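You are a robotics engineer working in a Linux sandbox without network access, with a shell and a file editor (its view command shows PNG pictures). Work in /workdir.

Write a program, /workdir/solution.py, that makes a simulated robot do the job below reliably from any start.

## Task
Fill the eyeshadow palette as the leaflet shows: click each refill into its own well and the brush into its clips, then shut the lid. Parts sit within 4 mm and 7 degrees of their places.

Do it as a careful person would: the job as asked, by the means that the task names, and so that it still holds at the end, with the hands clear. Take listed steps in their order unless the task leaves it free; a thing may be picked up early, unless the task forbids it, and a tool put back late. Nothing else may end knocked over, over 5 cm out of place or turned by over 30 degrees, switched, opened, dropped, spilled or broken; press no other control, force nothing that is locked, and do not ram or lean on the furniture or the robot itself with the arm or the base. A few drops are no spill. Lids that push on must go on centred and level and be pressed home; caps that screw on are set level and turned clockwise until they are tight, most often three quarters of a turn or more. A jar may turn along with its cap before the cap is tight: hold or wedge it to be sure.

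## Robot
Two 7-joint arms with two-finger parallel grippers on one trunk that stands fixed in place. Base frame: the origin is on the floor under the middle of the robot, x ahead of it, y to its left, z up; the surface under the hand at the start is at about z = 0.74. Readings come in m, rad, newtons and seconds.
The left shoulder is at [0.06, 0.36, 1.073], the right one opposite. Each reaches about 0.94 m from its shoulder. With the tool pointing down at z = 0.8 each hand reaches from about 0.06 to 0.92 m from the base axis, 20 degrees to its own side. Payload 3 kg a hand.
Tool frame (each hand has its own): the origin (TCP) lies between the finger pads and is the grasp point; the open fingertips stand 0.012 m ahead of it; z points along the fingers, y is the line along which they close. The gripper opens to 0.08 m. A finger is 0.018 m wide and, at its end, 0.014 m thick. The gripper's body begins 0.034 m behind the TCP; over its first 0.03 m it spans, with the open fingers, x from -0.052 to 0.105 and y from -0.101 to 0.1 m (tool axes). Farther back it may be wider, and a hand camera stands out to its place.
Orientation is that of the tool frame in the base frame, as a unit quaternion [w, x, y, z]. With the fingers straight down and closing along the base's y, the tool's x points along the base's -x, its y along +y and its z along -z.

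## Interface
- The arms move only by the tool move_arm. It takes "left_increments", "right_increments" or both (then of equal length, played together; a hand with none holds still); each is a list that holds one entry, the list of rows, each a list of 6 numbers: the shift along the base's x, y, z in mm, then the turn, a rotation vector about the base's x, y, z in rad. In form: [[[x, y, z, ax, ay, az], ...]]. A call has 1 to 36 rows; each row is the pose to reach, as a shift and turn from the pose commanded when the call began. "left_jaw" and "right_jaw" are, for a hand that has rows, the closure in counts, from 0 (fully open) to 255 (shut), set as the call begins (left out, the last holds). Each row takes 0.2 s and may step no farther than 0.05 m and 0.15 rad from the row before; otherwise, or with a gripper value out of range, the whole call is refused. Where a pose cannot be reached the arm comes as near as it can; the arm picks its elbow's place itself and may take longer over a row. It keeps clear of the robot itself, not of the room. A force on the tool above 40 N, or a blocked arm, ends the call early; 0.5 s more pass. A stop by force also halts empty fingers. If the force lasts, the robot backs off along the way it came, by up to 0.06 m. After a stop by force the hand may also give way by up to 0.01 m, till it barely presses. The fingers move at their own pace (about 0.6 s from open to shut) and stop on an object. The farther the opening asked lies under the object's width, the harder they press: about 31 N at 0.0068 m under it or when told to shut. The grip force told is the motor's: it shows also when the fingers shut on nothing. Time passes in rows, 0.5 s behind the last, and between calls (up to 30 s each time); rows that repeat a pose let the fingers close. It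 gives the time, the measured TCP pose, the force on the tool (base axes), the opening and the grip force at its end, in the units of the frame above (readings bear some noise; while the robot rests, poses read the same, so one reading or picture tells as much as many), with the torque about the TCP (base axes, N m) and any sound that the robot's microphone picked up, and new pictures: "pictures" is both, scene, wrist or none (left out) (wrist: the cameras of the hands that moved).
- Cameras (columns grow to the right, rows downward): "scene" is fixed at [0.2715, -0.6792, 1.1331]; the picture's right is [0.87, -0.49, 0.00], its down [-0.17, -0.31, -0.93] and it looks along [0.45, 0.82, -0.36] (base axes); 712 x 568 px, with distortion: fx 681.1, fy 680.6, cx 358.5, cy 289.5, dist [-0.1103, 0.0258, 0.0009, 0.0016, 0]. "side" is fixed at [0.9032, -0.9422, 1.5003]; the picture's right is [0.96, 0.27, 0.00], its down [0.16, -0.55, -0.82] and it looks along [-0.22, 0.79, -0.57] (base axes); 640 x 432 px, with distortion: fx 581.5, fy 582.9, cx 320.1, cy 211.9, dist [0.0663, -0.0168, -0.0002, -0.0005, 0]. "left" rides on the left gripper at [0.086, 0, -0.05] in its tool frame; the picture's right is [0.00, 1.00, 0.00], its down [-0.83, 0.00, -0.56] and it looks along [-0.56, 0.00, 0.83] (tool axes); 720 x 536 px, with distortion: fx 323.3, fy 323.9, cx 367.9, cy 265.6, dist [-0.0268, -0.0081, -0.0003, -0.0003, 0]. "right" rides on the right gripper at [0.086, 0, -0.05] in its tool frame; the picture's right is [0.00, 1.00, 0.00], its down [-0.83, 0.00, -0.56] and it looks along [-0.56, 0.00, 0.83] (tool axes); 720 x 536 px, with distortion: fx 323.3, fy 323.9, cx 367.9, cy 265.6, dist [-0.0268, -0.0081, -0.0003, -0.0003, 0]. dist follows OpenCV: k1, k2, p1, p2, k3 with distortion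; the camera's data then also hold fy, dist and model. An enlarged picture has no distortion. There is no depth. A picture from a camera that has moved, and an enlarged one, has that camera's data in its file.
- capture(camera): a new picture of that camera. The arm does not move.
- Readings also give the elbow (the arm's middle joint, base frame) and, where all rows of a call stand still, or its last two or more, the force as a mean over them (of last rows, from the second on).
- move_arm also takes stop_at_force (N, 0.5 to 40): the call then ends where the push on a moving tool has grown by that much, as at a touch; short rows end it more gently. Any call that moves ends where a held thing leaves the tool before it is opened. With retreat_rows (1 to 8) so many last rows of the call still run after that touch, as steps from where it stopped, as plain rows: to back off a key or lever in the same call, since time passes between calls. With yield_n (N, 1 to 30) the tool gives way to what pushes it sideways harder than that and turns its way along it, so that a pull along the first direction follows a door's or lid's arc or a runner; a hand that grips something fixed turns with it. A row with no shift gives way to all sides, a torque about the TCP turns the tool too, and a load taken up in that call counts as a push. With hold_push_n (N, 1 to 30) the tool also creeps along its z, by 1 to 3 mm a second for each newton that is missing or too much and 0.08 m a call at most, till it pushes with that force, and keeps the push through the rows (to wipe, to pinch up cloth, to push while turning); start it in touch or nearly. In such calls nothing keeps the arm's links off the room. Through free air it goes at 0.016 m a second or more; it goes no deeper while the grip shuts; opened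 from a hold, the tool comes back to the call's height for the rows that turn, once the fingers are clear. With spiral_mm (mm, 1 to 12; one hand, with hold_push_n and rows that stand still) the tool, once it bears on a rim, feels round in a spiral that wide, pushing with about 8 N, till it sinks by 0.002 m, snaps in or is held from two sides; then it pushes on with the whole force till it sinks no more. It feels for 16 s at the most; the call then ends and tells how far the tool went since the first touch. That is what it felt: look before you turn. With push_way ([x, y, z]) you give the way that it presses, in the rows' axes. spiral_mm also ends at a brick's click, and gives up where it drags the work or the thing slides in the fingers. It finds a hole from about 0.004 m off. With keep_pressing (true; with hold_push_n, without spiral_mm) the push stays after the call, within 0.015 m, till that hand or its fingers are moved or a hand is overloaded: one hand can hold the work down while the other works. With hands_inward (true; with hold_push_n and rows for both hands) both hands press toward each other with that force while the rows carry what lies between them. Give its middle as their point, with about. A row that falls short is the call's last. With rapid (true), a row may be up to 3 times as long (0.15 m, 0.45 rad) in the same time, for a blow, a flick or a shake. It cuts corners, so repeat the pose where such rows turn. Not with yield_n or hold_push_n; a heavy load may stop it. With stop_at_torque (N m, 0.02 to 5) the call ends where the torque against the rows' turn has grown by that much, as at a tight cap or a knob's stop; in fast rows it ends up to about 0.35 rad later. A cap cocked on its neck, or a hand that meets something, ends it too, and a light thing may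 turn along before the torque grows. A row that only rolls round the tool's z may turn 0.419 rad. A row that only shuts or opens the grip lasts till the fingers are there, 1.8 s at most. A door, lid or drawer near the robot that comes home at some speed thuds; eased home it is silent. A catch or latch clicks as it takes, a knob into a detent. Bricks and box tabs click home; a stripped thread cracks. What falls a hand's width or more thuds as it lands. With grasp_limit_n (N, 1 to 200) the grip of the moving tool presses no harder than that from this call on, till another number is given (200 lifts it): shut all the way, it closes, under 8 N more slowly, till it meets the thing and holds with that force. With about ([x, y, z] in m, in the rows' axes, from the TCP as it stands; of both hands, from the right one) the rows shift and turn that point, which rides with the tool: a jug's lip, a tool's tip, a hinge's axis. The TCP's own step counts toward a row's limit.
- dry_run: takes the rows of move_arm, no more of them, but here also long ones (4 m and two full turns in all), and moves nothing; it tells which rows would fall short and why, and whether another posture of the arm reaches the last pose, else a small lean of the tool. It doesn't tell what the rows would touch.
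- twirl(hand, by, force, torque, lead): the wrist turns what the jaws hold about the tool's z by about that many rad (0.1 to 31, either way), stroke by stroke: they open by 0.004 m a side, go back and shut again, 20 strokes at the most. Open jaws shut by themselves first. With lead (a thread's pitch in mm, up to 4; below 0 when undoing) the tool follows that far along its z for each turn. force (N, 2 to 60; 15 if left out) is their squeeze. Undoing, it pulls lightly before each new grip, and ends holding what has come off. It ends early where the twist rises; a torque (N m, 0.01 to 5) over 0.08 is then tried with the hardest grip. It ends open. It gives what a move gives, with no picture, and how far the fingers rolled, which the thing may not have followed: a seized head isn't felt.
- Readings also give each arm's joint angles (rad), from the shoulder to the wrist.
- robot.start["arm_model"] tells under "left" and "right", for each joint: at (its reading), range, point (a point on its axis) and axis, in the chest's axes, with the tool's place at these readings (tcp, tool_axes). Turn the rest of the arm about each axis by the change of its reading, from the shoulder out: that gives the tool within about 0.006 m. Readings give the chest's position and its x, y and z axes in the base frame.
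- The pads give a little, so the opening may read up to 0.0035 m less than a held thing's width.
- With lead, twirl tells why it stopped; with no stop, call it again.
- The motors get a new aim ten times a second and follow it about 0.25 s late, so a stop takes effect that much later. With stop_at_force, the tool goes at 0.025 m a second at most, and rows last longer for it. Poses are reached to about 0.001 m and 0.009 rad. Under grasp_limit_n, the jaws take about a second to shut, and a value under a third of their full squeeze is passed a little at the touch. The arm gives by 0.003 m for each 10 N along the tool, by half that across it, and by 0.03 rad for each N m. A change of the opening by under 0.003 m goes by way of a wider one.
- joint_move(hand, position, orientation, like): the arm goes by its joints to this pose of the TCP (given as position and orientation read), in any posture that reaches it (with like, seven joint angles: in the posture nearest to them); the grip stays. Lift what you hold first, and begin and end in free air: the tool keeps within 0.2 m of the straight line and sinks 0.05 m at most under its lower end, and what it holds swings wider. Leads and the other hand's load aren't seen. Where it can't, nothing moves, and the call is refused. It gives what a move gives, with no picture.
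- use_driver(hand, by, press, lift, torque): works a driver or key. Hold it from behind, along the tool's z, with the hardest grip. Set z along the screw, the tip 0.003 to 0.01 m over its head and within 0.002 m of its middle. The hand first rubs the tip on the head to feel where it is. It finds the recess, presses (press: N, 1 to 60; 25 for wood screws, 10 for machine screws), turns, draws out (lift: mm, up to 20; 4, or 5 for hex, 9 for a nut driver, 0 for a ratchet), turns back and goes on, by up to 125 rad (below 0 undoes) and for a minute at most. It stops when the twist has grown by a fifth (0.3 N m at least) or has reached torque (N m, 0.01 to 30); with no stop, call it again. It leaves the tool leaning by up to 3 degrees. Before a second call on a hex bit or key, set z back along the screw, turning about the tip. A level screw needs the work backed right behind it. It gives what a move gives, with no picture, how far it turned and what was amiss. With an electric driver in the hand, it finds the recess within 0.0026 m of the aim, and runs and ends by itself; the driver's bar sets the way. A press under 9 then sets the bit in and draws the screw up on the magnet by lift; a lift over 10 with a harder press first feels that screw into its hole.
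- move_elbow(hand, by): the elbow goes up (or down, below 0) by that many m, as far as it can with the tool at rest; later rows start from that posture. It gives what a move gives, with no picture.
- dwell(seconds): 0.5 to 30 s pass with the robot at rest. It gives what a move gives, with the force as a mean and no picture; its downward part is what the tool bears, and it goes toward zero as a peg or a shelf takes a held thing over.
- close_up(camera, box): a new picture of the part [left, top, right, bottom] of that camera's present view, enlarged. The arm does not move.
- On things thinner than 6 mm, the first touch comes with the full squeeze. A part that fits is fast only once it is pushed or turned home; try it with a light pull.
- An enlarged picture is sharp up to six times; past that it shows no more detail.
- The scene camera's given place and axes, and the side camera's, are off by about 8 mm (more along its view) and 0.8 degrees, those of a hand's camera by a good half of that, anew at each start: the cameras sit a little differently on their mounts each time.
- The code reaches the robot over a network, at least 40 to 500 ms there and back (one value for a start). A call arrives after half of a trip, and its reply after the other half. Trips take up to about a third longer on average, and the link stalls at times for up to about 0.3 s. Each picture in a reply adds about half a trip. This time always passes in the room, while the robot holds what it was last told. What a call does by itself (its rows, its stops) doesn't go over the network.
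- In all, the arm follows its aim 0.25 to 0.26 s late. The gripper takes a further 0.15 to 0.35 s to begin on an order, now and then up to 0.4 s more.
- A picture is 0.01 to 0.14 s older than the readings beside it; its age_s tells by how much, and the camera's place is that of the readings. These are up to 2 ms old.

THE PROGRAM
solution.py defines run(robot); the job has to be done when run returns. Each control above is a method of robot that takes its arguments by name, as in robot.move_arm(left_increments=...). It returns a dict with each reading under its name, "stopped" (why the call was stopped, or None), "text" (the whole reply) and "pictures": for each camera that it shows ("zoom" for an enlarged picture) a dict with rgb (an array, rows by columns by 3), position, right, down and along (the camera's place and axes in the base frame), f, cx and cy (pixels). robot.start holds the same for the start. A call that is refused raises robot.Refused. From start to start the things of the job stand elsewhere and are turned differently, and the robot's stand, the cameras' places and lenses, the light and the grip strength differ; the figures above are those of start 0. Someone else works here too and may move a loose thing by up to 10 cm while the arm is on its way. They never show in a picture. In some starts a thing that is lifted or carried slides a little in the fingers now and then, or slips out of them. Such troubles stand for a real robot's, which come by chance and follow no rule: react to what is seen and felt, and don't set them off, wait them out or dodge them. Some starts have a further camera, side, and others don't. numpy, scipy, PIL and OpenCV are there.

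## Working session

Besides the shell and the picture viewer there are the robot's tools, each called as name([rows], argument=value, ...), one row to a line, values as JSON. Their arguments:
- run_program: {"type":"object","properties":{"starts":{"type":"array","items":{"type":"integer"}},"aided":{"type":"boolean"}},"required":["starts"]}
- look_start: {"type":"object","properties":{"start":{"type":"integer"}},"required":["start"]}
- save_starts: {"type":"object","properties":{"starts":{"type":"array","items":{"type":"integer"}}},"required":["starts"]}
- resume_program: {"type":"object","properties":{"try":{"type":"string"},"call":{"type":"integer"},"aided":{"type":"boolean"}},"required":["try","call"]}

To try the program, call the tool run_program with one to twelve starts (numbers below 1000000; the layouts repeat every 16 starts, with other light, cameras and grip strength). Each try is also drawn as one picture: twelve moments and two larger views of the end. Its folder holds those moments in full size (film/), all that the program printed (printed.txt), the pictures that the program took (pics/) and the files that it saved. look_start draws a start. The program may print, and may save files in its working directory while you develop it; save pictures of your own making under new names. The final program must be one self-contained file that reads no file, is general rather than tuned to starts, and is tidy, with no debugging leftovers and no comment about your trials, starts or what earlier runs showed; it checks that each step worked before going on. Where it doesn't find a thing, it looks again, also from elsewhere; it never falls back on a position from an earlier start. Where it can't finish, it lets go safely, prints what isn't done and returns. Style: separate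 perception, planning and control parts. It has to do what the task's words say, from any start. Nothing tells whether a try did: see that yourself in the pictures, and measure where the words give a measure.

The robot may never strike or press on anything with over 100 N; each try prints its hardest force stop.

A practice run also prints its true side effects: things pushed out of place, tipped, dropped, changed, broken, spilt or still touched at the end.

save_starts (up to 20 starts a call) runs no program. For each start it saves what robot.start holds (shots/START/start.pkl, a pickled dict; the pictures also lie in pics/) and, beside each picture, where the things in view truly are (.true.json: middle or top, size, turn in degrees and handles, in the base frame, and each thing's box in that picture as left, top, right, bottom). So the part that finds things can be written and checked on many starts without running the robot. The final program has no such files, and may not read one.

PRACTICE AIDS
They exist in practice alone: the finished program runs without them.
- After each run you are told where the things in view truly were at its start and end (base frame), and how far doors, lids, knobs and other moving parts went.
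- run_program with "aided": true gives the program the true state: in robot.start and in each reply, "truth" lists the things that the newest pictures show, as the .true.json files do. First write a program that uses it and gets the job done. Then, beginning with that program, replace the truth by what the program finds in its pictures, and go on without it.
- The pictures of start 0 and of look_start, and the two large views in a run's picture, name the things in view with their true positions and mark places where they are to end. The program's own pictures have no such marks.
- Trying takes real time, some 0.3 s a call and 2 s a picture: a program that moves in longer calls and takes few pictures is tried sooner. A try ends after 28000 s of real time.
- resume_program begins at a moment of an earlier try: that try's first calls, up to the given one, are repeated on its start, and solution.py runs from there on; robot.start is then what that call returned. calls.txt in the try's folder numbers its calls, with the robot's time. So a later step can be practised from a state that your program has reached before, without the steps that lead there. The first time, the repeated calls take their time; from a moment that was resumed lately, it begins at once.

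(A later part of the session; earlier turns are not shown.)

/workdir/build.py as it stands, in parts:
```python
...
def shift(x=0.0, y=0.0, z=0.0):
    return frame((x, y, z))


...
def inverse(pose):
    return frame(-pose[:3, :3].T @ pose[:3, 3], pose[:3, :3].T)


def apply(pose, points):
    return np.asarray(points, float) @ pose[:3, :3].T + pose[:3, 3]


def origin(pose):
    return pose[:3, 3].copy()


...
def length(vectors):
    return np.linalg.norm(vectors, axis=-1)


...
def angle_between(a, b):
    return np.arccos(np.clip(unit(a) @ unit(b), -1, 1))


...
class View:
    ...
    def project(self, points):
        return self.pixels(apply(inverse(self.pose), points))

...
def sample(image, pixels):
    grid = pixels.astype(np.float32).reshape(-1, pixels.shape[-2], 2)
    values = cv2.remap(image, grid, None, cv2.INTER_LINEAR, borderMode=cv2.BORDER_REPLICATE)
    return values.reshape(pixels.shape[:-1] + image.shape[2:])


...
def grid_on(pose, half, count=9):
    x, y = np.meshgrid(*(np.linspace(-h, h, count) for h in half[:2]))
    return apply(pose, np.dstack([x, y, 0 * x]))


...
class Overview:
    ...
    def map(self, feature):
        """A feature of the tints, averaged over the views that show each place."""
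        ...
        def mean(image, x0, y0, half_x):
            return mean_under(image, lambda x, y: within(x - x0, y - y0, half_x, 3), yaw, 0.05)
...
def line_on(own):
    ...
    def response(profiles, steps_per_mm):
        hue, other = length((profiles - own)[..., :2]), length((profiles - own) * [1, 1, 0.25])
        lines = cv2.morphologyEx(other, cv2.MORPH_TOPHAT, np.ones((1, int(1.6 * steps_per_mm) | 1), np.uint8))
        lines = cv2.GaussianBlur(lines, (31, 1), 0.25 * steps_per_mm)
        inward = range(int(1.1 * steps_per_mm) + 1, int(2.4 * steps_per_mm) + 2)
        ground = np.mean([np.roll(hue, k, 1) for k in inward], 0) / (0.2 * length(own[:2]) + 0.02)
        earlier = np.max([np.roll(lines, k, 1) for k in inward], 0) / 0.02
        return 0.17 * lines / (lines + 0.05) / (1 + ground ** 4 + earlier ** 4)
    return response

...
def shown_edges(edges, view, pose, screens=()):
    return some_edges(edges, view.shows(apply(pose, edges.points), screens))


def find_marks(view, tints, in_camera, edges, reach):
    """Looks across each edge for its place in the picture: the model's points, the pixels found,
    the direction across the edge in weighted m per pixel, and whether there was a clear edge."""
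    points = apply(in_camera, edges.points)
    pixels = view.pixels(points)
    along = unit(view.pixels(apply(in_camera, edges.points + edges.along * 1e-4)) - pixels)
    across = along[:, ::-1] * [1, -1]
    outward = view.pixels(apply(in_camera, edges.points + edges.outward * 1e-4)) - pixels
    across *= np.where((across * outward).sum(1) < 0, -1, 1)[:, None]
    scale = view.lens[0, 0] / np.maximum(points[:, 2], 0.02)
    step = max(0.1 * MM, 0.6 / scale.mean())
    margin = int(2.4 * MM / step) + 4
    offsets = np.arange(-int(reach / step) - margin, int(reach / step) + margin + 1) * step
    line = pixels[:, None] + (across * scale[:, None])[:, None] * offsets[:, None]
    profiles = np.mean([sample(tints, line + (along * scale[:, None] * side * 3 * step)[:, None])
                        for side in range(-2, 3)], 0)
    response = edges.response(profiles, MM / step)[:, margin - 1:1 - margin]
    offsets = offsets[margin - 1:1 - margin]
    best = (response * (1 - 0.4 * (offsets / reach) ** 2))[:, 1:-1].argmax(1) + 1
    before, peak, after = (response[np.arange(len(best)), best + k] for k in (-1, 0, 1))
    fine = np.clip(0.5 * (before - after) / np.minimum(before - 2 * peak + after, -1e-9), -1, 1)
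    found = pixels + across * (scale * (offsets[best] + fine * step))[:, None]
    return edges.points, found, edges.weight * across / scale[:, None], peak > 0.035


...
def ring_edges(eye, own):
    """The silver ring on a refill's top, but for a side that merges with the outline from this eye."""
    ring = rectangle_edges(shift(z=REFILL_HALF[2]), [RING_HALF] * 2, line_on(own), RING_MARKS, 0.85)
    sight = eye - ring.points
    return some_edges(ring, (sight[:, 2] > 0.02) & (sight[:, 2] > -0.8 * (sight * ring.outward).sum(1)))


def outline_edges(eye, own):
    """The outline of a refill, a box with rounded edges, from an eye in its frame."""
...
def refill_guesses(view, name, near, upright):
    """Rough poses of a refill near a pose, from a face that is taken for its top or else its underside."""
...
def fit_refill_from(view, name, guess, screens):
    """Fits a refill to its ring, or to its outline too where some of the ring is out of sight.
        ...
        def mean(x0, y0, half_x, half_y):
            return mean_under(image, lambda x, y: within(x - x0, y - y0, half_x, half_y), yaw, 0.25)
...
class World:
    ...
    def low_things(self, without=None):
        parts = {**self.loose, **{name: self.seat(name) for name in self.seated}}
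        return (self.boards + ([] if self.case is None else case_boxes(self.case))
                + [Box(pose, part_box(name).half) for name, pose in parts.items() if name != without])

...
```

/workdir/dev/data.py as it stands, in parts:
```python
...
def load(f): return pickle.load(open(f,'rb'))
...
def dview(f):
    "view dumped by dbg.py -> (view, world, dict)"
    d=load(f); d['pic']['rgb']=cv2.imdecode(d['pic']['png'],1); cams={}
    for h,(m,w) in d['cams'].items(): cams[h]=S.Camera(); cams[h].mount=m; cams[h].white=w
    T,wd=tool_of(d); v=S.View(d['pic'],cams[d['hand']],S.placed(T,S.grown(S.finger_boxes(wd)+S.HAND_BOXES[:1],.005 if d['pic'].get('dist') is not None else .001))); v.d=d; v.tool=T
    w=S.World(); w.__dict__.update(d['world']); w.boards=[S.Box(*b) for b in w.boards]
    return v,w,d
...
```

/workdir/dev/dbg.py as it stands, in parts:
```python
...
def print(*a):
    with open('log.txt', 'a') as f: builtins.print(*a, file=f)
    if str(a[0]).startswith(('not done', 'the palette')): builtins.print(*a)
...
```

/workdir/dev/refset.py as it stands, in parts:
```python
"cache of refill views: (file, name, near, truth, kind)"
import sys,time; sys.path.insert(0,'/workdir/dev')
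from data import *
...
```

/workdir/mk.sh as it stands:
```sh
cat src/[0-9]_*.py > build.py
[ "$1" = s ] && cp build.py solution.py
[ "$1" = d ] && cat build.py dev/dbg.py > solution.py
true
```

```bash
cd /workdir; python3 - <<'E'
import sys; sys.path.insert(0,'/workdir/dev'); from ed import *
sub('v',"""    profiles = np.mean([sample(tints, line + (along * scale[:, None] * side * 3 * step)[:, None])
                        for side in range(-2, 3)], 0)""","""    profiles = np.mean([sample(tints, line + (along * scale[:, None] * side * 3 * step)[:, None])
                        for side in range(-4, 5)], 0)""")
sub('v',"""        lines = cv2.GaussianBlur(lines, (31, 1), 0.25 * steps_per_mm)
""","""        lines = cv2.GaussianBlur(lines, (31, 1), 0.15 * steps_per_mm)
""")
sub('v',"""        return 0.17 * lines / (lines + 0.05) / (1 + ground ** 4 + earlier ** 4)
""","""        return cv2.GaussianBlur(0.17 * lines / (lines + 0.05) / (1 + ground ** 4 + earlier ** 4), (31, 1), 0.25 * steps_per_mm)
""")
E
sh mk.sh; cat > dev/refstat.py <<'E'
import sys,time; sys.path.insert(0,'/workdir/dev')
from data import *
from multiprocessing import Pool
cv2.setNumThreads(1)
def score(v,name,p,w):
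    face=p@S.shift(z=.007*np.sign(S.apply(S.inverse(p),S.origin(v.pose))[2])); own=np.median(S.sample(v.tints,v.project(S.grid_on(face,(.01,.01)))),(0,1))
    eye=S.apply(S.inverse(p),S.origin(v.pose)); out=[]
    for e in (S.ring_edges(eye,own),S.outline_edges(eye,own)):
        e=S.shown_edges(e,v,p,w.low_things(name))
        if not len(e.points): out+=[0,0,0,0]; continue
        pts,found,across,clear=S.find_marks(v,v.tints,S.inverse(v.pose)@p,e,.001)
        m=np.abs(((v.project(S.apply(p,pts))-found)*across).sum(1))/e.weight
        out+=[len(m),clear.sum(),(clear&(m<.00025)).sum(),(clear&(m<.0006)).sum()]
    return out
def one(it):
    f,name,near,t,kind=it; v,w,d=dview(f); c=np.array(t['centre']); rows=[]
    for up in (True,False):
      for k,g in enumerate(S.refill_guesses(v,name,near,up)):
        m,p=S.fit_refill_from(v,name,g,w.low_things(name))
        if p is g: continue
        tilt=np.degrees(S.angle_between(p[:3,2],S.UP))
        rows.append([up,k,m,S.length(S.origin(p)-c)*1000,tilt-t['tilt'],S.length(S.origin(p)-S.origin(near))*1000,*score(v,name,p,w)])
    return f,name,kind,np.array(rows,float)
if __name__=='__main__':
    s=load('/tmp/refset.pkl')[::int(sys.argv[1])]
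    with Pool(2) as P: r=P.map(one,s,4)
    pickle.dump(r,open('/tmp/refstat.pkl','wb'))
E
export OMP_NUM_THREADS=1 OPENBLAS_NUM_THREADS=1; time python3 dev/refstat.py 1
```

```text
real	3m21.648s
user	6m29.514s
sys	0m10.485s
```

```bash
cd /workdir; cat > /tmp/c.py <<'E'
import sys; sys.path.insert(0,'/workdir/dev')
from data import *
r=load('/tmp/refstat.pkl')
# columns: 0 up,1 k,2 merit,3 err,4 tilterr,5 dnear, 6-9 ring n,clear,.25,.6, 10-13 outline
good=lambda R:(R[:,3]<2.6)&(abs(R[:,4])<3.5)
n=0;G=[];B=[]
for f,name,kind,R in r:
    if not len(R): print('nothing',f[14:],name); continue
    g=good(R)
    if not g.any(): print('no good',f[14:],name,kind,R[R[:,2].argmax()].round(1)); continue
    b=R[g][R[g][:,2].argmax()]; G.append(b)
    if b[2]<=0: print('rejected',f[14:],name,kind,b.round(1))
    for x in R[~g]:
        B.append(x)
        if x[2]>-.6: print('   bad',f[14:],name,kind,x.round(1),'vs',b[2].round(1))
G=np.array(G);B=np.array(B); print(len(G),len(B))
E
python3 /tmp/c.py | cut -c1-190 | head -120
```

```text
   bad 012_start21/v044.pkl cream new [  0.    8.    0.1   1.2 179.8   7.    0.    0.    0.    0.   20.   18.   18.   18. ] vs 1.0
   bad 012_start21/v046.pkl purple new [  0.    0.    0.1  39.6 171.7  35.6   0.    0.    0.    0.   20.   18.   11.   17. ] vs 1.0
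   bad 012_start21/v046.pkl purple new [  0.    2.    0.1  45.5 178.6  41.6   0.    0.    0.    0.   20.   19.   12.   15. ] vs 1.0
   bad 012_start21/v046.pkl purple new [  0.    4.    0.1  38.8 171.1  34.8   0.    0.    0.    0.   20.   18.   10.   16. ] vs 1.0
rejected 012_start21/v058.pkl teal new [ 1.   0.  -2.1  2.3  3.3  5.2 36.  34.  15.  26.  20.  18.   5.  13. ]
   bad 012_start21/v058.pkl teal new [ 1.   1.   1.   2.8  0.7  8.3 36.  36.  36.  36.  20.  20.  12.  20. ] vs -2.1
   bad 012_start21/v058.pkl teal new [ 1.   3.   1.   2.9  0.7  8.3 36.  36.  36.  36.  20.  20.  12.  20. ] vs -2.1
   bad 012_start21/v058.pkl teal new [ 1.   7.   1.   2.7  0.7  8.2 36.  36.  36.  36.  20.  20.  12.  20. ] vs -2.1
   bad 012_start21/v075.pkl purple known [  0.    0.   -0.4   9.8 174.3   9.8   0.    0.    0.    0.   20.   17.   16.   17. ] vs 1.0
   bad 012_start21/v092.pkl purple held [  0.    8.   -0.5  20.1 178.9  20.2   0.    0.    0.    0.    9.    9.    9.    9. ] vs 0.9
   bad 012_start21/v107.pkl pink held [  0.    0.   -0.2   5.4 175.4   4.    0.    0.    0.    0.   15.   14.   11.   12. ] vs 1.0
   bad 012_start21/v107.pkl pink held [  0.    8.   -0.2   6.5 174.4   5.    0.    0.    0.    0.   15.   13.   11.   13. ] vs 1.0
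   bad 012_start21/v114.pkl pink held [  0.    0.   -0.5  19.  176.4  18.3   0.    0.    0.    0.   10.   10.    9.   10. ] vs 1.0
   bad 012_start21/v114.pkl pink held [  0.    8.   -0.5  17.8 176.   17.1   0.    0.    0.    0.   10.   10.    9.   10. ] vs 1.0
   bad 012_start21/v124.pkl cream known [  0.    0.    1.    1.2 179.8   0.3   0.    0.    0.    0.   20.   20.   20.   20. ] vs 1.0
   bad 012_start21/v124.pkl cream known [  0.    4.    1.    1.2 179.8   0.3   0.    0.    0.    0.   20.   20.   20.   20. ] vs 1.0
   bad 012_start21/v124.pkl cream known [  0.   10.    1.    1.2 179.8   0.5   0.    0.    0.    0.   20.   20.   20.   20. ] vs 1.0
   bad 012_start21/v130.pkl cream held [  0.    3.   -0.3   4.5 160.    4.6   0.    0.    0.    0.   14.   13.    8.   11. ] vs 0.6
   bad 012_start21/v130.pkl cream held [  0.   12.    0.2   7.1 130.    6.4   0.    0.    0.    0.   13.   13.    7.   10. ] vs 0.6
   bad 012_start21/v144.pkl cream new [ 1.   8.  -0.5  5.1 64.8  6.7 26.  21.  16.  18.  15.  10.   6.   7. ] vs 1.0
   bad 012_start21/v144.pkl cream new [  0.   13.   -0.5   2.4 176.9   5.4   0.    0.    0.    0.   10.   10.    9.   10. ] vs 1.0
   bad 012_start21/v146.pkl cream known [  0.    9.    1.    0.9 179.   10.9   0.    0.    0.    0.   14.   14.   12.   14. ] vs 1.0
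   bad 012_start21/v157.pkl cream new [  0.    8.    0.4   1.8 174.8   5.    0.    0.    0.    0.   14.   13.   12.   13. ] vs 1.0
   bad 012_start21/v189.pkl cream new [ 1.   7.  -0.5 56.   6.6 60.7 22.  20.  20.  20.   9.   0.   0.   0. ] vs 1.0
   bad 012_start21/v189.pkl cream new [ 1.   9.  -0.4 15.5 92.5 17.4 27.  20.  17.  19.  20.   6.   2.   5. ] vs 1.0
   bad 012_start21/v189.pkl cream new [  0.    9.    0.4   0.6 178.4   5.9   0.    0.    0.    0.   14.   14.   13.   13. ] vs 1.0
   bad 013_start21/v044.pkl cream new [  0.   10.    0.5   1.2 179.7   7.3   0.    0.    0.    0.   20.   18.   18.   18. ] vs 1.0
   bad 013_start21/v046.pkl purple new [  0.    0.    0.1  40.3 172.   36.4   0.    0.    0.    0.   20.   18.   11.   16. ] vs 1.0
   bad 013_start21/v046.pkl purple new [  0.    2.    0.5  46.1 173.2  42.2   0.    0.    0.    0.   20.   19.   14.   19. ] vs 1.0
   bad 013_start21/v046.pkl purple new [  0.    4.    0.1  38.8 170.6  34.9   0.    0.    0.    0.   20.   18.   11.   15. ] vs 1.0
   bad 013_start21/v053.pkl pink new [ 1.  10.  -0.5  7.2 82.7 12.  36.  31.  27.  28.  20.   7.   2.   6. ] vs 1.0
no good 013_start21/v055.pkl teal new [ 1.   1.   1.   3.4  0.4  8.2 36.  36.  36.  36.  20.  20.  10.  16. ]
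   bad 013_start21/v057.pkl purple known [  0.    0.   -0.4   9.9 174.1   9.6   0.    0.    0.    0.   20.   17.   16.   17. ] vs 1.0
   bad 013_start21/v057.pkl purple known [  0.    8.   -0.4   9.8 174.3   9.5   0.    0.    0.    0.   20.   17.   16.   17. ] vs 1.0
   bad 013_start21/v065.pkl purple held [  0.    0.    1.    2.5 178.6   1.8   0.    0.    0.    0.   14.   14.   11.   14. ] vs 1.0
   bad 013_start21/v065.pkl purple held [  0.    6.    0.2  10.  171.5   9.1   0.    0.    0.    0.   11.   10.    9.   10. ] vs 1.0
   bad 013_start21/v083.pkl pink held [  0.    0.    1.    1.6 179.4   1.6   0.    0.    0.    0.   14.   14.   14.   14. ] vs 1.0
   bad 013_start21/v083.pkl pink held [  0.    8.    0.4   1.7 178.6   1.9   0.    0.    0.    0.   15.   15.   12.   15. ] vs 1.0
   bad 013_start21/v086.pkl pink held [  0.    0.   -0.5  18.6 177.   18.1   0.    0.    0.    0.   10.   10.    9.   10. ] vs 1.0
   bad 013_start21/v086.pkl pink held [  0.    4.    1.   21.9 179.   21.4   0.    0.    0.    0.   14.   14.   13.   14. ] vs 1.0
   bad 013_start21/v090.pkl pink held [  0.    4.   -0.5  20.6 177.9  20.1   0.    0.    0.    0.   10.   10.   10.   10. ] vs 1.0
   bad 013_start21/v100.pkl cream known [  0.    2.    1.    1.2 179.9   0.4   0.    0.    0.    0.   20.   20.   20.   20. ] vs 1.0
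   bad 013_start21/v100.pkl cream known [  0.    6.    1.    1.2 179.9   0.4   0.    0.    0.    0.   20.   20.   20.   20. ] vs 1.0
   bad 013_start21/v100.pkl cream known [  0.   10.    1.    1.6 165.1   1.7   0.    0.    0.    0.   14.   14.    9.   14. ] vs 1.0
   bad 013_start21/v100.pkl cream known [  0.   12.    1.    1.  179.7   0.3   0.    0.    0.    0.   20.   20.   20.   20. ] vs 1.0
   bad 013_start21/v121.pkl teal known [  0.    0.   -0.4   9.5 168.5   7.9   0.    0.    0.    0.   20.   17.   13.   15. ] vs 1.0
   bad 013_start21/v121.pkl teal known [  0.    6.    1.    1.5 179.6   0.5   0.    0.    0.    0.   20.   20.   20.   20. ] vs 1.0
   bad 013_start21/v141.pkl brown known [ 0.   3.  -0.5 62.  43.9 61.6  0.   0.   0.   0.  11.   7.   7.   7. ] vs 1.0
   bad 013_start21/v147.pkl brown held [ 0.   0.  -0.5  4.9 40.2  5.4  0.   0.   0.   0.  12.  11.   5.   8. ] vs 0.9
   bad 013_start21/v152.pkl brown held [  0.    0.   -0.5  19.  174.5  18.9   0.    0.    0.    0.   10.   10.   10.   10. ] vs 0.8
   bad 013_start21/v186.pkl orange held [  1.    2.   -0.6  14.7 115.7  14.4  23.   16.   14.   15.   12.   10.    5.    9. ] vs 0.6
   bad 013_start21/v186.pkl orange held [  1.    6.   -0.6  14.8 115.6  14.4  23.   16.   14.   15.   12.   10.    7.    9. ] vs 0.6
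   bad 013_start21/v203.pkl orange held [  0.    4.   -0.4   9.8 174.1   9.7   0.    0.    0.    0.   16.   13.   11.   13. ] vs 0.8
nothing 013_start21/v214.pkl orange
   bad 013_start21/v234.pkl orange held [  0.    4.    1.    1.5 177.2   3.    0.    0.    0.    0.   14.   14.   14.   14. ] vs 0.4
   bad 014_start17/v044.pkl purple new [  0.    2.   -0.5  29.4 125.3  25.2   0.    0.    0.    0.   10.   10.    7.   10. ] vs 1.0
no good 014_start17/v052.pkl teal new [ 1.   1.   0.7  3.   2.1  4.2 27.  26.  26.  26.  17.  17.  12.  16. ]
   bad 014_start17/v059.pkl purple known [  0.    0.    1.    1.8 134.1   1.6   0.    0.    0.    0.   20.   20.   19.   20. ] vs 1.0
   bad 014_start17/v059.pkl purple known [  0.    4.    1.    1.8 134.2   1.6   0.    0.    0.    0.   20.   20.   19.   20. ] vs 1.0
   bad 014_start17/v079.pkl pink known [ 1.   6.  -0.4  7.8 86.7  7.6 35.  29.  25.  26.  18.   5.   1.   1. ] vs 1.0
   bad 014_start17/v079.pkl pink known [  0.    0.    0.4  12.  177.   11.8   0.    0.    0.    0.   14.   13.   13.   13. ] vs 1.0
   bad 014_start17/v079.pkl pink known [  0.    8.    0.4  11.3 177.9  11.2   0.    0.    0.    0.   14.   13.   13.   13. ] vs 1.0
   bad 014_start17/v087.pkl pink held [  0.    6.    1.    2.9 177.1   2.2   0.    0.    0.    0.   17.   17.   13.   16. ] vs 1.0
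   bad 014_start17/v107.pkl cream held [ 1.   4.  -0.5  2.4 10.2  3.4 20.  18.  18.  18.  15.   8.   7.   7. ] vs 0.5
   bad 014_start17/v107.pkl cream held [  0.    3.    0.4   2.5 166.8   4.3   0.    0.    0.    0.   14.   14.   13.   13. ] vs 0.5
   bad 014_start17/v107.pkl cream held [  0.   12.    0.2   2.  138.2   2.7   0.    0.    0.    0.   12.   12.    6.    9. ] vs 0.5
   bad 014_start17/v117.pkl cream known [ 0.  15.  -0.5 79.1 45.7 76.   0.   0.   0.   0.  11.  11.   6.   8. ] vs 1.0
   bad 014_start17/v123.pkl teal known [  0.    0.   -0.3  15.5 172.9  14.    0.    0.    0.    0.   14.   14.   10.   12. ] vs 0.8
   bad 014_start17/v123.pkl teal known [  0.    6.    0.3  16.  176.   14.5   0.    0.    0.    0.   14.   14.    9.   11. ] vs 0.8
   bad 014_start17/v158.pkl brown known [  1.    5.    0.3  70.4 112.   67.9   0.    0.    0.    0.   13.   11.    7.   11. ] vs 1.0
   bad 014_start21/v046.pkl purple new [  0.    0.   -0.4  42.9 171.   39.    0.    0.    0.    0.   20.   18.   12.   16. ] vs 1.0
   bad 014_start21/v046.pkl purple new [  0.    2.    0.1  46.5 173.5  42.6   0.    0.    0.    0.   20.   19.   17.   19. ] vs 1.0
   bad 014_start21/v046.pkl purple new [  0.    4.    0.1  38.8 171.2  34.9   0.    0.    0.    0.   20.   18.   10.   14. ] vs 1.0
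   bad 014_start21/v055.pkl pink new [ 1.   6.  -0.5  7.8 84.3 12.5 36.  32.  27.  30.  20.   7.   1.   5. ] vs 1.0
   bad 014_start21/v055.pkl pink new [ 1.  10.  -0.5  8.3 85.7 12.1 36.  32.  27.  29.  20.   6.   3.   5. ] vs 1.0
no good 014_start21/v057.pkl teal new [ 1.   1.   1.   3.4  0.3  8.2 36.  36.  36.  36.  20.  20.  10.  16. ]
   bad 014_start21/v059.pkl purple known [  0.    6.   -0.4  10.  174.3   9.8   0.    0.    0.    0.   20.   17.   16.   17. ] vs 1.0
   bad 014_start21/v081.pkl pink known [  0.    0.   -0.4  11.2 173.4  10.9   0.    0.    0.    0.   20.   17.   13.   17. ] vs 1.0
   bad 014_start21/v090.pkl pink held [  0.    4.    0.2  21.3 178.7  21.3   0.    0.    0.    0.    9.    9.    9.    9. ] vs 1.0
   bad 014_start21/v101.pkl cream known [  0.    0.    1.    1.1 179.9   0.6   0.    0.    0.    0.   20.   20.   20.   20. ] vs 1.0
   bad 014_start21/v101.pkl cream known [  0.    4.    1.    1.1 179.8   0.6   0.    0.    0.    0.   20.   20.   20.   20. ] vs 1.0
   bad 014_start21/v101.pkl cream known [  0.    8.   -0.3   2.2 157.2   2.5   0.    0.    0.    0.   14.   14.    8.   12. ] vs 1.0
   bad 014_start21/v101.pkl cream known [  0.   11.    1.    1.1 179.5   1.    0.    0.    0.    0.   20.   20.   20.   20. ] vs 1.0
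   bad 014_start21/v124.pkl teal known [  0.    0.   -0.4   9.8 168.7   8.3   0.    0.    0.    0.   20.   17.   13.   16. ] vs 1.0
   bad 014_start21/v124.pkl teal known [  0.    8.   -0.4   9.5 168.6   7.8   0.    0.    0.    0.   20.   17.   13.   17. ] vs 1.0
   bad 014_start21/v147.pkl brown known [ 0.   3.  -0.5 59.9 43.9 59.2  0.   0.   0.   0.  12.   6.   6.   6. ] vs 1.0
   bad 014_start21/v153.pkl brown held [  0.    8.    0.4   3.6 177.9   3.4   0.    0.    0.    0.   13.   13.    8.   11. ] vs 0.9
   bad 014_start21/v156.pkl brown held [  0.    0.   -0.5  18.  174.2  18.3   0.    0.    0.    0.   10.   10.   10.   10. ] vs 0.8
   bad 014_start21/v162.pkl brown held [  0.    0.   -0.5  17.9 173.6  18.7   0.    0.    0.    0.   10.   10.   10.   10. ] vs 0.9
   bad 014_start21/v169.pkl brown known [ 1.   0.  -0.1  0.7  4.7  5.5 27.  20.  19.  19.  15.  15.  13.  14. ] vs 0.8
   bad 014_start21/v182.pkl orange held [  1.    2.   -0.4  14.2 115.6  14.7  23.   18.   16.   16.   11.   10.    7.    8. ] vs 0.8
   bad 014_start21/v182.pkl orange held [  1.    6.   -0.4  14.4 115.7  14.9  23.   18.   16.   16.   13.   10.    7.    8. ] vs 0.8
   bad 014_start22/v043.pkl teal new [  0.    0.    0.5  31.9 177.1  32.3   0.    0.    0.    0.   20.   19.   16.   19. ] vs 1.0
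   bad 014_start22/v043.pkl teal new [  0.    2.    0.5  32.2 177.1  32.5   0.    0.    0.    0.   20.   19.   17.   19. ] vs 1.0
   bad 014_start22/v043.pkl teal new [  0.    4.    0.5  31.7 177.   32.    0.    0.    0.    0.   20.   19.   16.   19. ] vs 1.0
   bad 014_start22/v059.pkl purple known [  0.    0.   -0.4   6.6 174.5   6.2   0.    0.    0.    0.   20.   17.   12.   16. ] vs 1.0
   bad 014_start22/v059.pkl purple known [  0.    6.   -0.4   6.5 174.7   6.    0.    0.    0.    0.   20.   17.   12.   16. ] vs 1.0
   bad 014_start22/v088.pkl pink known [  0.    0.    1.   12.5 177.4  11.9   0.    0.    0.    0.   14.   14.   14.   14. ] vs 1.0
   bad 014_start22/v088.pkl pink known [  0.    8.    1.   12.5 177.7  11.8   0.    0.    0.    0.   14.   13.   13.   13. ] vs 1.0
   bad 014_start22/v094.pkl pink held [  0.    0.    1.    2.  176.9   1.4   0.    0.    0.    0.   14.   14.   14.   14. ] vs 1.0
   bad 014_start22/v094.pkl pink held [  0.    8.    0.4   2.2 176.    1.7   0.    0.    0.    0.   15.   15.   12.   14. ] vs 1.0
   bad 014_start22/v097.pkl pink held [  0.    4.   -0.5  20.7 175.9  20.4   0.    0.    0.    0.   11.   11.    8.   11. ] vs 1.0
   bad 014_start22/v109.pkl cream known [  0.    0.    0.4  10.9 175.9  10.2   0.    0.    0.    0.   15.   14.   12.   13. ] vs 1.0
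   bad 014_start22/v109.pkl cream known [  0.    4.    0.4  11.  175.6  10.3   0.    0.    0.    0.   15.   14.   12.   13. ] vs 1.0
   bad 014_start22/v109.pkl cream known [  0.    8.    0.4  11.1 178.8  10.4   0.    0.    0.    0.   15.   14.   12.   13. ] vs 1.0
   bad 014_start22/v132.pkl teal known [  0.    0.   -0.4  10.  174.6   9.3   0.    0.    0.    0.   20.   17.   15.   17. ] vs 1.0
   bad 014_start22/v132.pkl teal known [  0.    4.   -0.4  10.8 173.   10.1   0.    0.    0.    0.   20.   17.   11.   13. ] vs 1.0
   bad 014_start22/v132.pkl teal known [  0.    6.   -0.4   9.9 174.7   9.2   0.    0.    0.    0.   20.   17.   15.   17. ] vs 1.0
   bad 014_start22/v153.pkl brown known [  0.    0.    1.   18.5 179.4  16.8   0.    0.    0.    0.   12.   12.   11.   11. ] vs 1.0
   bad 014_start22/v153.pkl brown known [  0.    4.    1.   18.4 179.7  16.7   0.    0.    0.    0.   12.   12.   11.   11. ] vs 1.0
   bad 014_start22/v159.pkl brown held [  0.    8.    1.    0.9 179.4   1.4   0.    0.    0.    0.   14.   14.   14.   14. ] vs 0.9
   bad 014_start22/v162.pkl brown held [  0.   10.   -0.5  17.3 175.7  18.    0.    0.    0.    0.   10.   10.   10.   10. ] vs 0.9
   bad 014_start22/v164.pkl brown held [  0.    6.   -0.5  17.8 175.7  18.    0.    0.    0.    0.   10.   10.   10.   10. ] vs 0.9
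   bad 014_start22/v173.pkl orange known [  0.    0.   -0.5  20.9 176.1  20.1   0.    0.    0.    0.   11.   11.   10.   10. ] vs 0.8
   bad 014_start22/v173.pkl orange known [  0.    2.   -0.5  24.3 178.4  23.5   0.    0.    0.    0.   10.   10.    9.   10. ] vs 0.8
   bad 014_start22/v173.pkl orange known [  0.    4.    0.2  20.5 177.3  19.7   0.    0.    0.    0.   11.   11.   10.   11. ] vs 0.8
   bad 015_start21/v040.pkl orange new [ 1.   1.   1.   2.7  0.3  4.8 36.  36.  36.  36.  20.  20.   8.  18. ] vs 1.0
   bad 015_start21/v040.pkl orange new [ 1.   3.   1.   3.2  0.   4.6 36.  36.  36.  36.  20.  20.   7.  16. ] vs 1.0
   bad 015_start21/v040.pkl orange new [  0.    2.    0.5  47.4 169.2  43.1   0.    0.    0.    0.   20.   19.   13.   19. ] vs 1.0
   bad 015_start21/v044.pkl cream new [  0.   10.   -0.4   1.3 179.1   7.2   0.    0.    0.    0.   20.   17.   17.   17. ] vs 1.0Traceback (most recent call last):
  File "/tmp/c.py", line 15, in <module>
    if x[2]>-.6: print('   bad',f[14:],name,kind,x.round(1),'vs',b[2].round(1))
                 ~~~~~^^^^^^^^^^^^^^^^^^^^^^^^^^^^^^^^^^^^^^^^^^^^^^^^^^^^^^^^^
BrokenPipeError: [Errno 32] Broken pipe
```

```bash
cd /workdir; cat > /tmp/c.py <<'E'
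import sys; sys.path.insert(0,'/workdir/dev')
from data import *
r=load('/tmp/refstat.pkl')
# columns: 0 up,1 k,2 merit,3 err,4 tilterr,5 dnear, 6-9 ring n,clear,.25,.6, 10-13 outline
def ev(sc,label,show=0):
    G=[];B=[]
    for f,name,kind,R in r:
        if not len(R): continue
        R=R[(R[:,0]==1)]
        if not len(R): continue
        g=(R[:,3]<3.5)&(abs(R[:,4])<3.5); b=(R[:,3]>6)|(abs(R[:,4])>8); s=sc(R)
        if g.any(): G.append((s[g].max(),f[14:-4],name,kind,R[g][s[g].argmax()][3:].round(0)))
        if b.any(): B.append((s[b].max(),f[14:-4],name,kind,R[b][s[b].argmax()][3:].round(0)))
    G.sort(key=lambda x:x[0]);B.sort(key=lambda x:-x[0])
    print(label,len(G),'good low',np.round([x[0] for x in G[:40:3]],2),'\n   bad high',np.round([x[0] for x in B[:40:3]],2))
    for x in G[:show]+B[:show]: print('  ',round(x[0],2),*x[1:])
ev(lambda R:R[:,2],'merit')
for a in (0,.3,.5):
  for wo in (.6,1,1.5):
    ev(lambda R:(R[:,8]+wo*(R[:,13]+a*(R[:,10]-R[:,11])))/np.maximum(R[:,6]+wo*R[:,10],20),f'a{a} wo{wo}')
ev(lambda R:(R[:,8]+(R[:,13]+.3*(R[:,10]-R[:,11])))/np.maximum(R[:,6]+R[:,10],20),'x',10)
E
python3 /tmp/c.py | cut -c1-190
```

```text
merit 563 good low [-0.79 -0.06  0.02  0.07  0.26  0.39  0.39  0.47  0.51  0.51  0.51  0.51  0.51  0.51] 
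   bad high [ 1.    0.06 -0.28 -0.39 -0.48 -0.48 -0.48 -0.53 -0.59 -0.62 -0.67 -0.67 -0.67 -0.67]
a0 wo0.6 563 good low [0.69 0.79 0.82 0.82 0.83 0.84 0.85 0.86 0.86 0.86 0.86 0.87 0.88 0.88] 
   bad high [0.81 0.73 0.72 0.71 0.7  0.69 0.68 0.68 0.67 0.67 0.66 0.66 0.65 0.65]
a0 wo1 563 good low [0.62 0.75 0.77 0.77 0.77 0.79 0.8  0.8  0.82 0.84 0.84 0.85 0.85 0.86] 
   bad high [0.75 0.71 0.7  0.68 0.66 0.66 0.65 0.65 0.65 0.65 0.65 0.65 0.65 0.65]
a0 wo1.5 563 good low [0.54 0.68 0.7  0.72 0.73 0.75 0.75 0.76 0.78 0.8  0.82 0.82 0.83 0.84] 
   bad high [0.82 0.75 0.71 0.69 0.68 0.68 0.66 0.65 0.65 0.65 0.65 0.65 0.65 0.64]
a0.3 wo0.6 563 good low [0.74 0.82 0.85 0.86 0.86 0.86 0.86 0.87 0.87 0.88 0.88 0.88 0.89 0.89] 
   bad high [0.85 0.79 0.77 0.75 0.74 0.73 0.73 0.73 0.71 0.71 0.71 0.7  0.7  0.69]
a0.3 wo1 563 good low [0.68 0.8  0.82 0.82 0.82 0.84 0.84 0.84 0.85 0.86 0.86 0.87 0.88 0.88] 
   bad high [0.8  0.77 0.76 0.76 0.76 0.76 0.76 0.74 0.74 0.73 0.72 0.72 0.72 0.72]
a0.3 wo1.5 563 good low [0.63 0.75 0.77 0.79 0.79 0.8  0.82 0.82 0.83 0.83 0.84 0.85 0.85 0.85] 
   bad high [0.87 0.79 0.76 0.76 0.76 0.76 0.76 0.76 0.76 0.74 0.74 0.74 0.72 0.72]
a0.5 wo0.6 563 good low [0.77 0.83 0.85 0.86 0.86 0.87 0.88 0.88 0.89 0.89 0.89 0.89 0.89 0.89] 
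   bad high [0.87 0.83 0.81 0.8  0.78 0.78 0.76 0.76 0.75 0.74 0.73 0.73 0.72 0.72]
a0.5 wo1 563 good low [0.73 0.82 0.84 0.84 0.85 0.86 0.86 0.86 0.87 0.88 0.88 0.88 0.88 0.88] 
   bad high [0.85 0.82 0.82 0.82 0.82 0.82 0.8  0.8  0.8  0.8  0.8  0.8  0.8  0.79]
a0.5 wo1.5 563 good low [0.69 0.8  0.81 0.82 0.82 0.83 0.84 0.85 0.85 0.85 0.86 0.86 0.86 0.86] 
   bad high [0.9  0.85 0.82 0.82 0.82 0.82 0.82 0.82 0.81 0.8  0.8  0.8  0.8  0.8 ]
x 563 good low [0.68 0.8  0.82 0.82 0.82 0.84 0.84 0.84 0.85 0.86 0.86 0.87 0.88 0.88] 
   bad high [0.8  0.77 0.76 0.76 0.76 0.76 0.76 0.74 0.74 0.73 0.72 0.72 0.72 0.72]
   0.68 017_start29/v120 cream held [ 1. -0.  2. 27. 23. 23. 23. 12.  3.  1.  1.]
   0.76 015_start24/v234 brown known [ 1.  0.  1. 36. 36. 35. 36. 20. 12.  4.  5.]
   0.77 015_start24/v220 brown known [ 1.  0.  1. 36. 35. 33. 33. 20. 13.  6.  8.]
   0.8 015_start21/v042 brown new [ 2.  0.  5. 36. 36. 35. 36. 20. 10.  7.  7.]
   0.8 015_start24/v053 brown new [ 2.  0.  7. 36. 36. 36. 36. 20. 10.  5.  6.]
   0.8 017_start29/v183 brown known [ 2.  2.  2. 27. 26. 23. 26. 20. 14.  9. 13.]
   0.82 012_start21/v042 brown new [ 2.  0.  5. 36. 36. 35. 36. 20. 11.  7.  8.]
   0.82 015_start25/v055 brown new [ 1.  0.  7. 36. 36. 36. 36. 20. 14.  7.  8.]
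   0.82 013_start21/v042 brown new [ 1.  1.  6. 36. 36. 36. 36. 20. 10.  7.  7.]
   0.82 015_start24/v231 brown new [ 2.  0.  5. 36. 36. 36. 36. 20. 10.  7.  7.]
   0.8 017_start29/v199 brown new [ 6.  1. 11. 27. 26. 26. 26. 20. 11.  6.  9.]
   0.79 014_start22/v138 teal held [ 24. 124.  24.   0.   0.   0.   0.  20.  14.  10.  14.]
   0.79 015_start22/v140 teal held [ 24. 124.  25.   0.   0.   0.   0.  20.  14.  10.  14.]
   0.77 014_start17/v107 cream held [ 2. 10.  3. 20. 18. 18. 18. 15.  8.  7.  7.]
   0.77 015_start21/v184 orange held [ 12. 114.  13.  21.  17.  16.  16.  11.   9.   2.   8.]
   0.76 014_start17/v092 pink held [ 23. 123.  24.   0.   0.   0.   0.  20.  13.  11.  13.]
   0.76 014_start17/v129 teal held [ 21. 124.  21.   0.   0.   0.   0.  20.  13.  12.  13.]
   0.76 014_start21/v114 cream held [ 27. 125.  25.   0.   0.   0.   0.  20.  13.  11.  13.]
   0.76 014_start22/v094 pink held [ 23. 120.  24.   0.   0.   0.   0.  20.  13.  10.  13.]
   0.76 014_start22/v097 pink held [ 26. 121.  26.   0.   0.   0.   0.  20.  13.  11.  13.]
```

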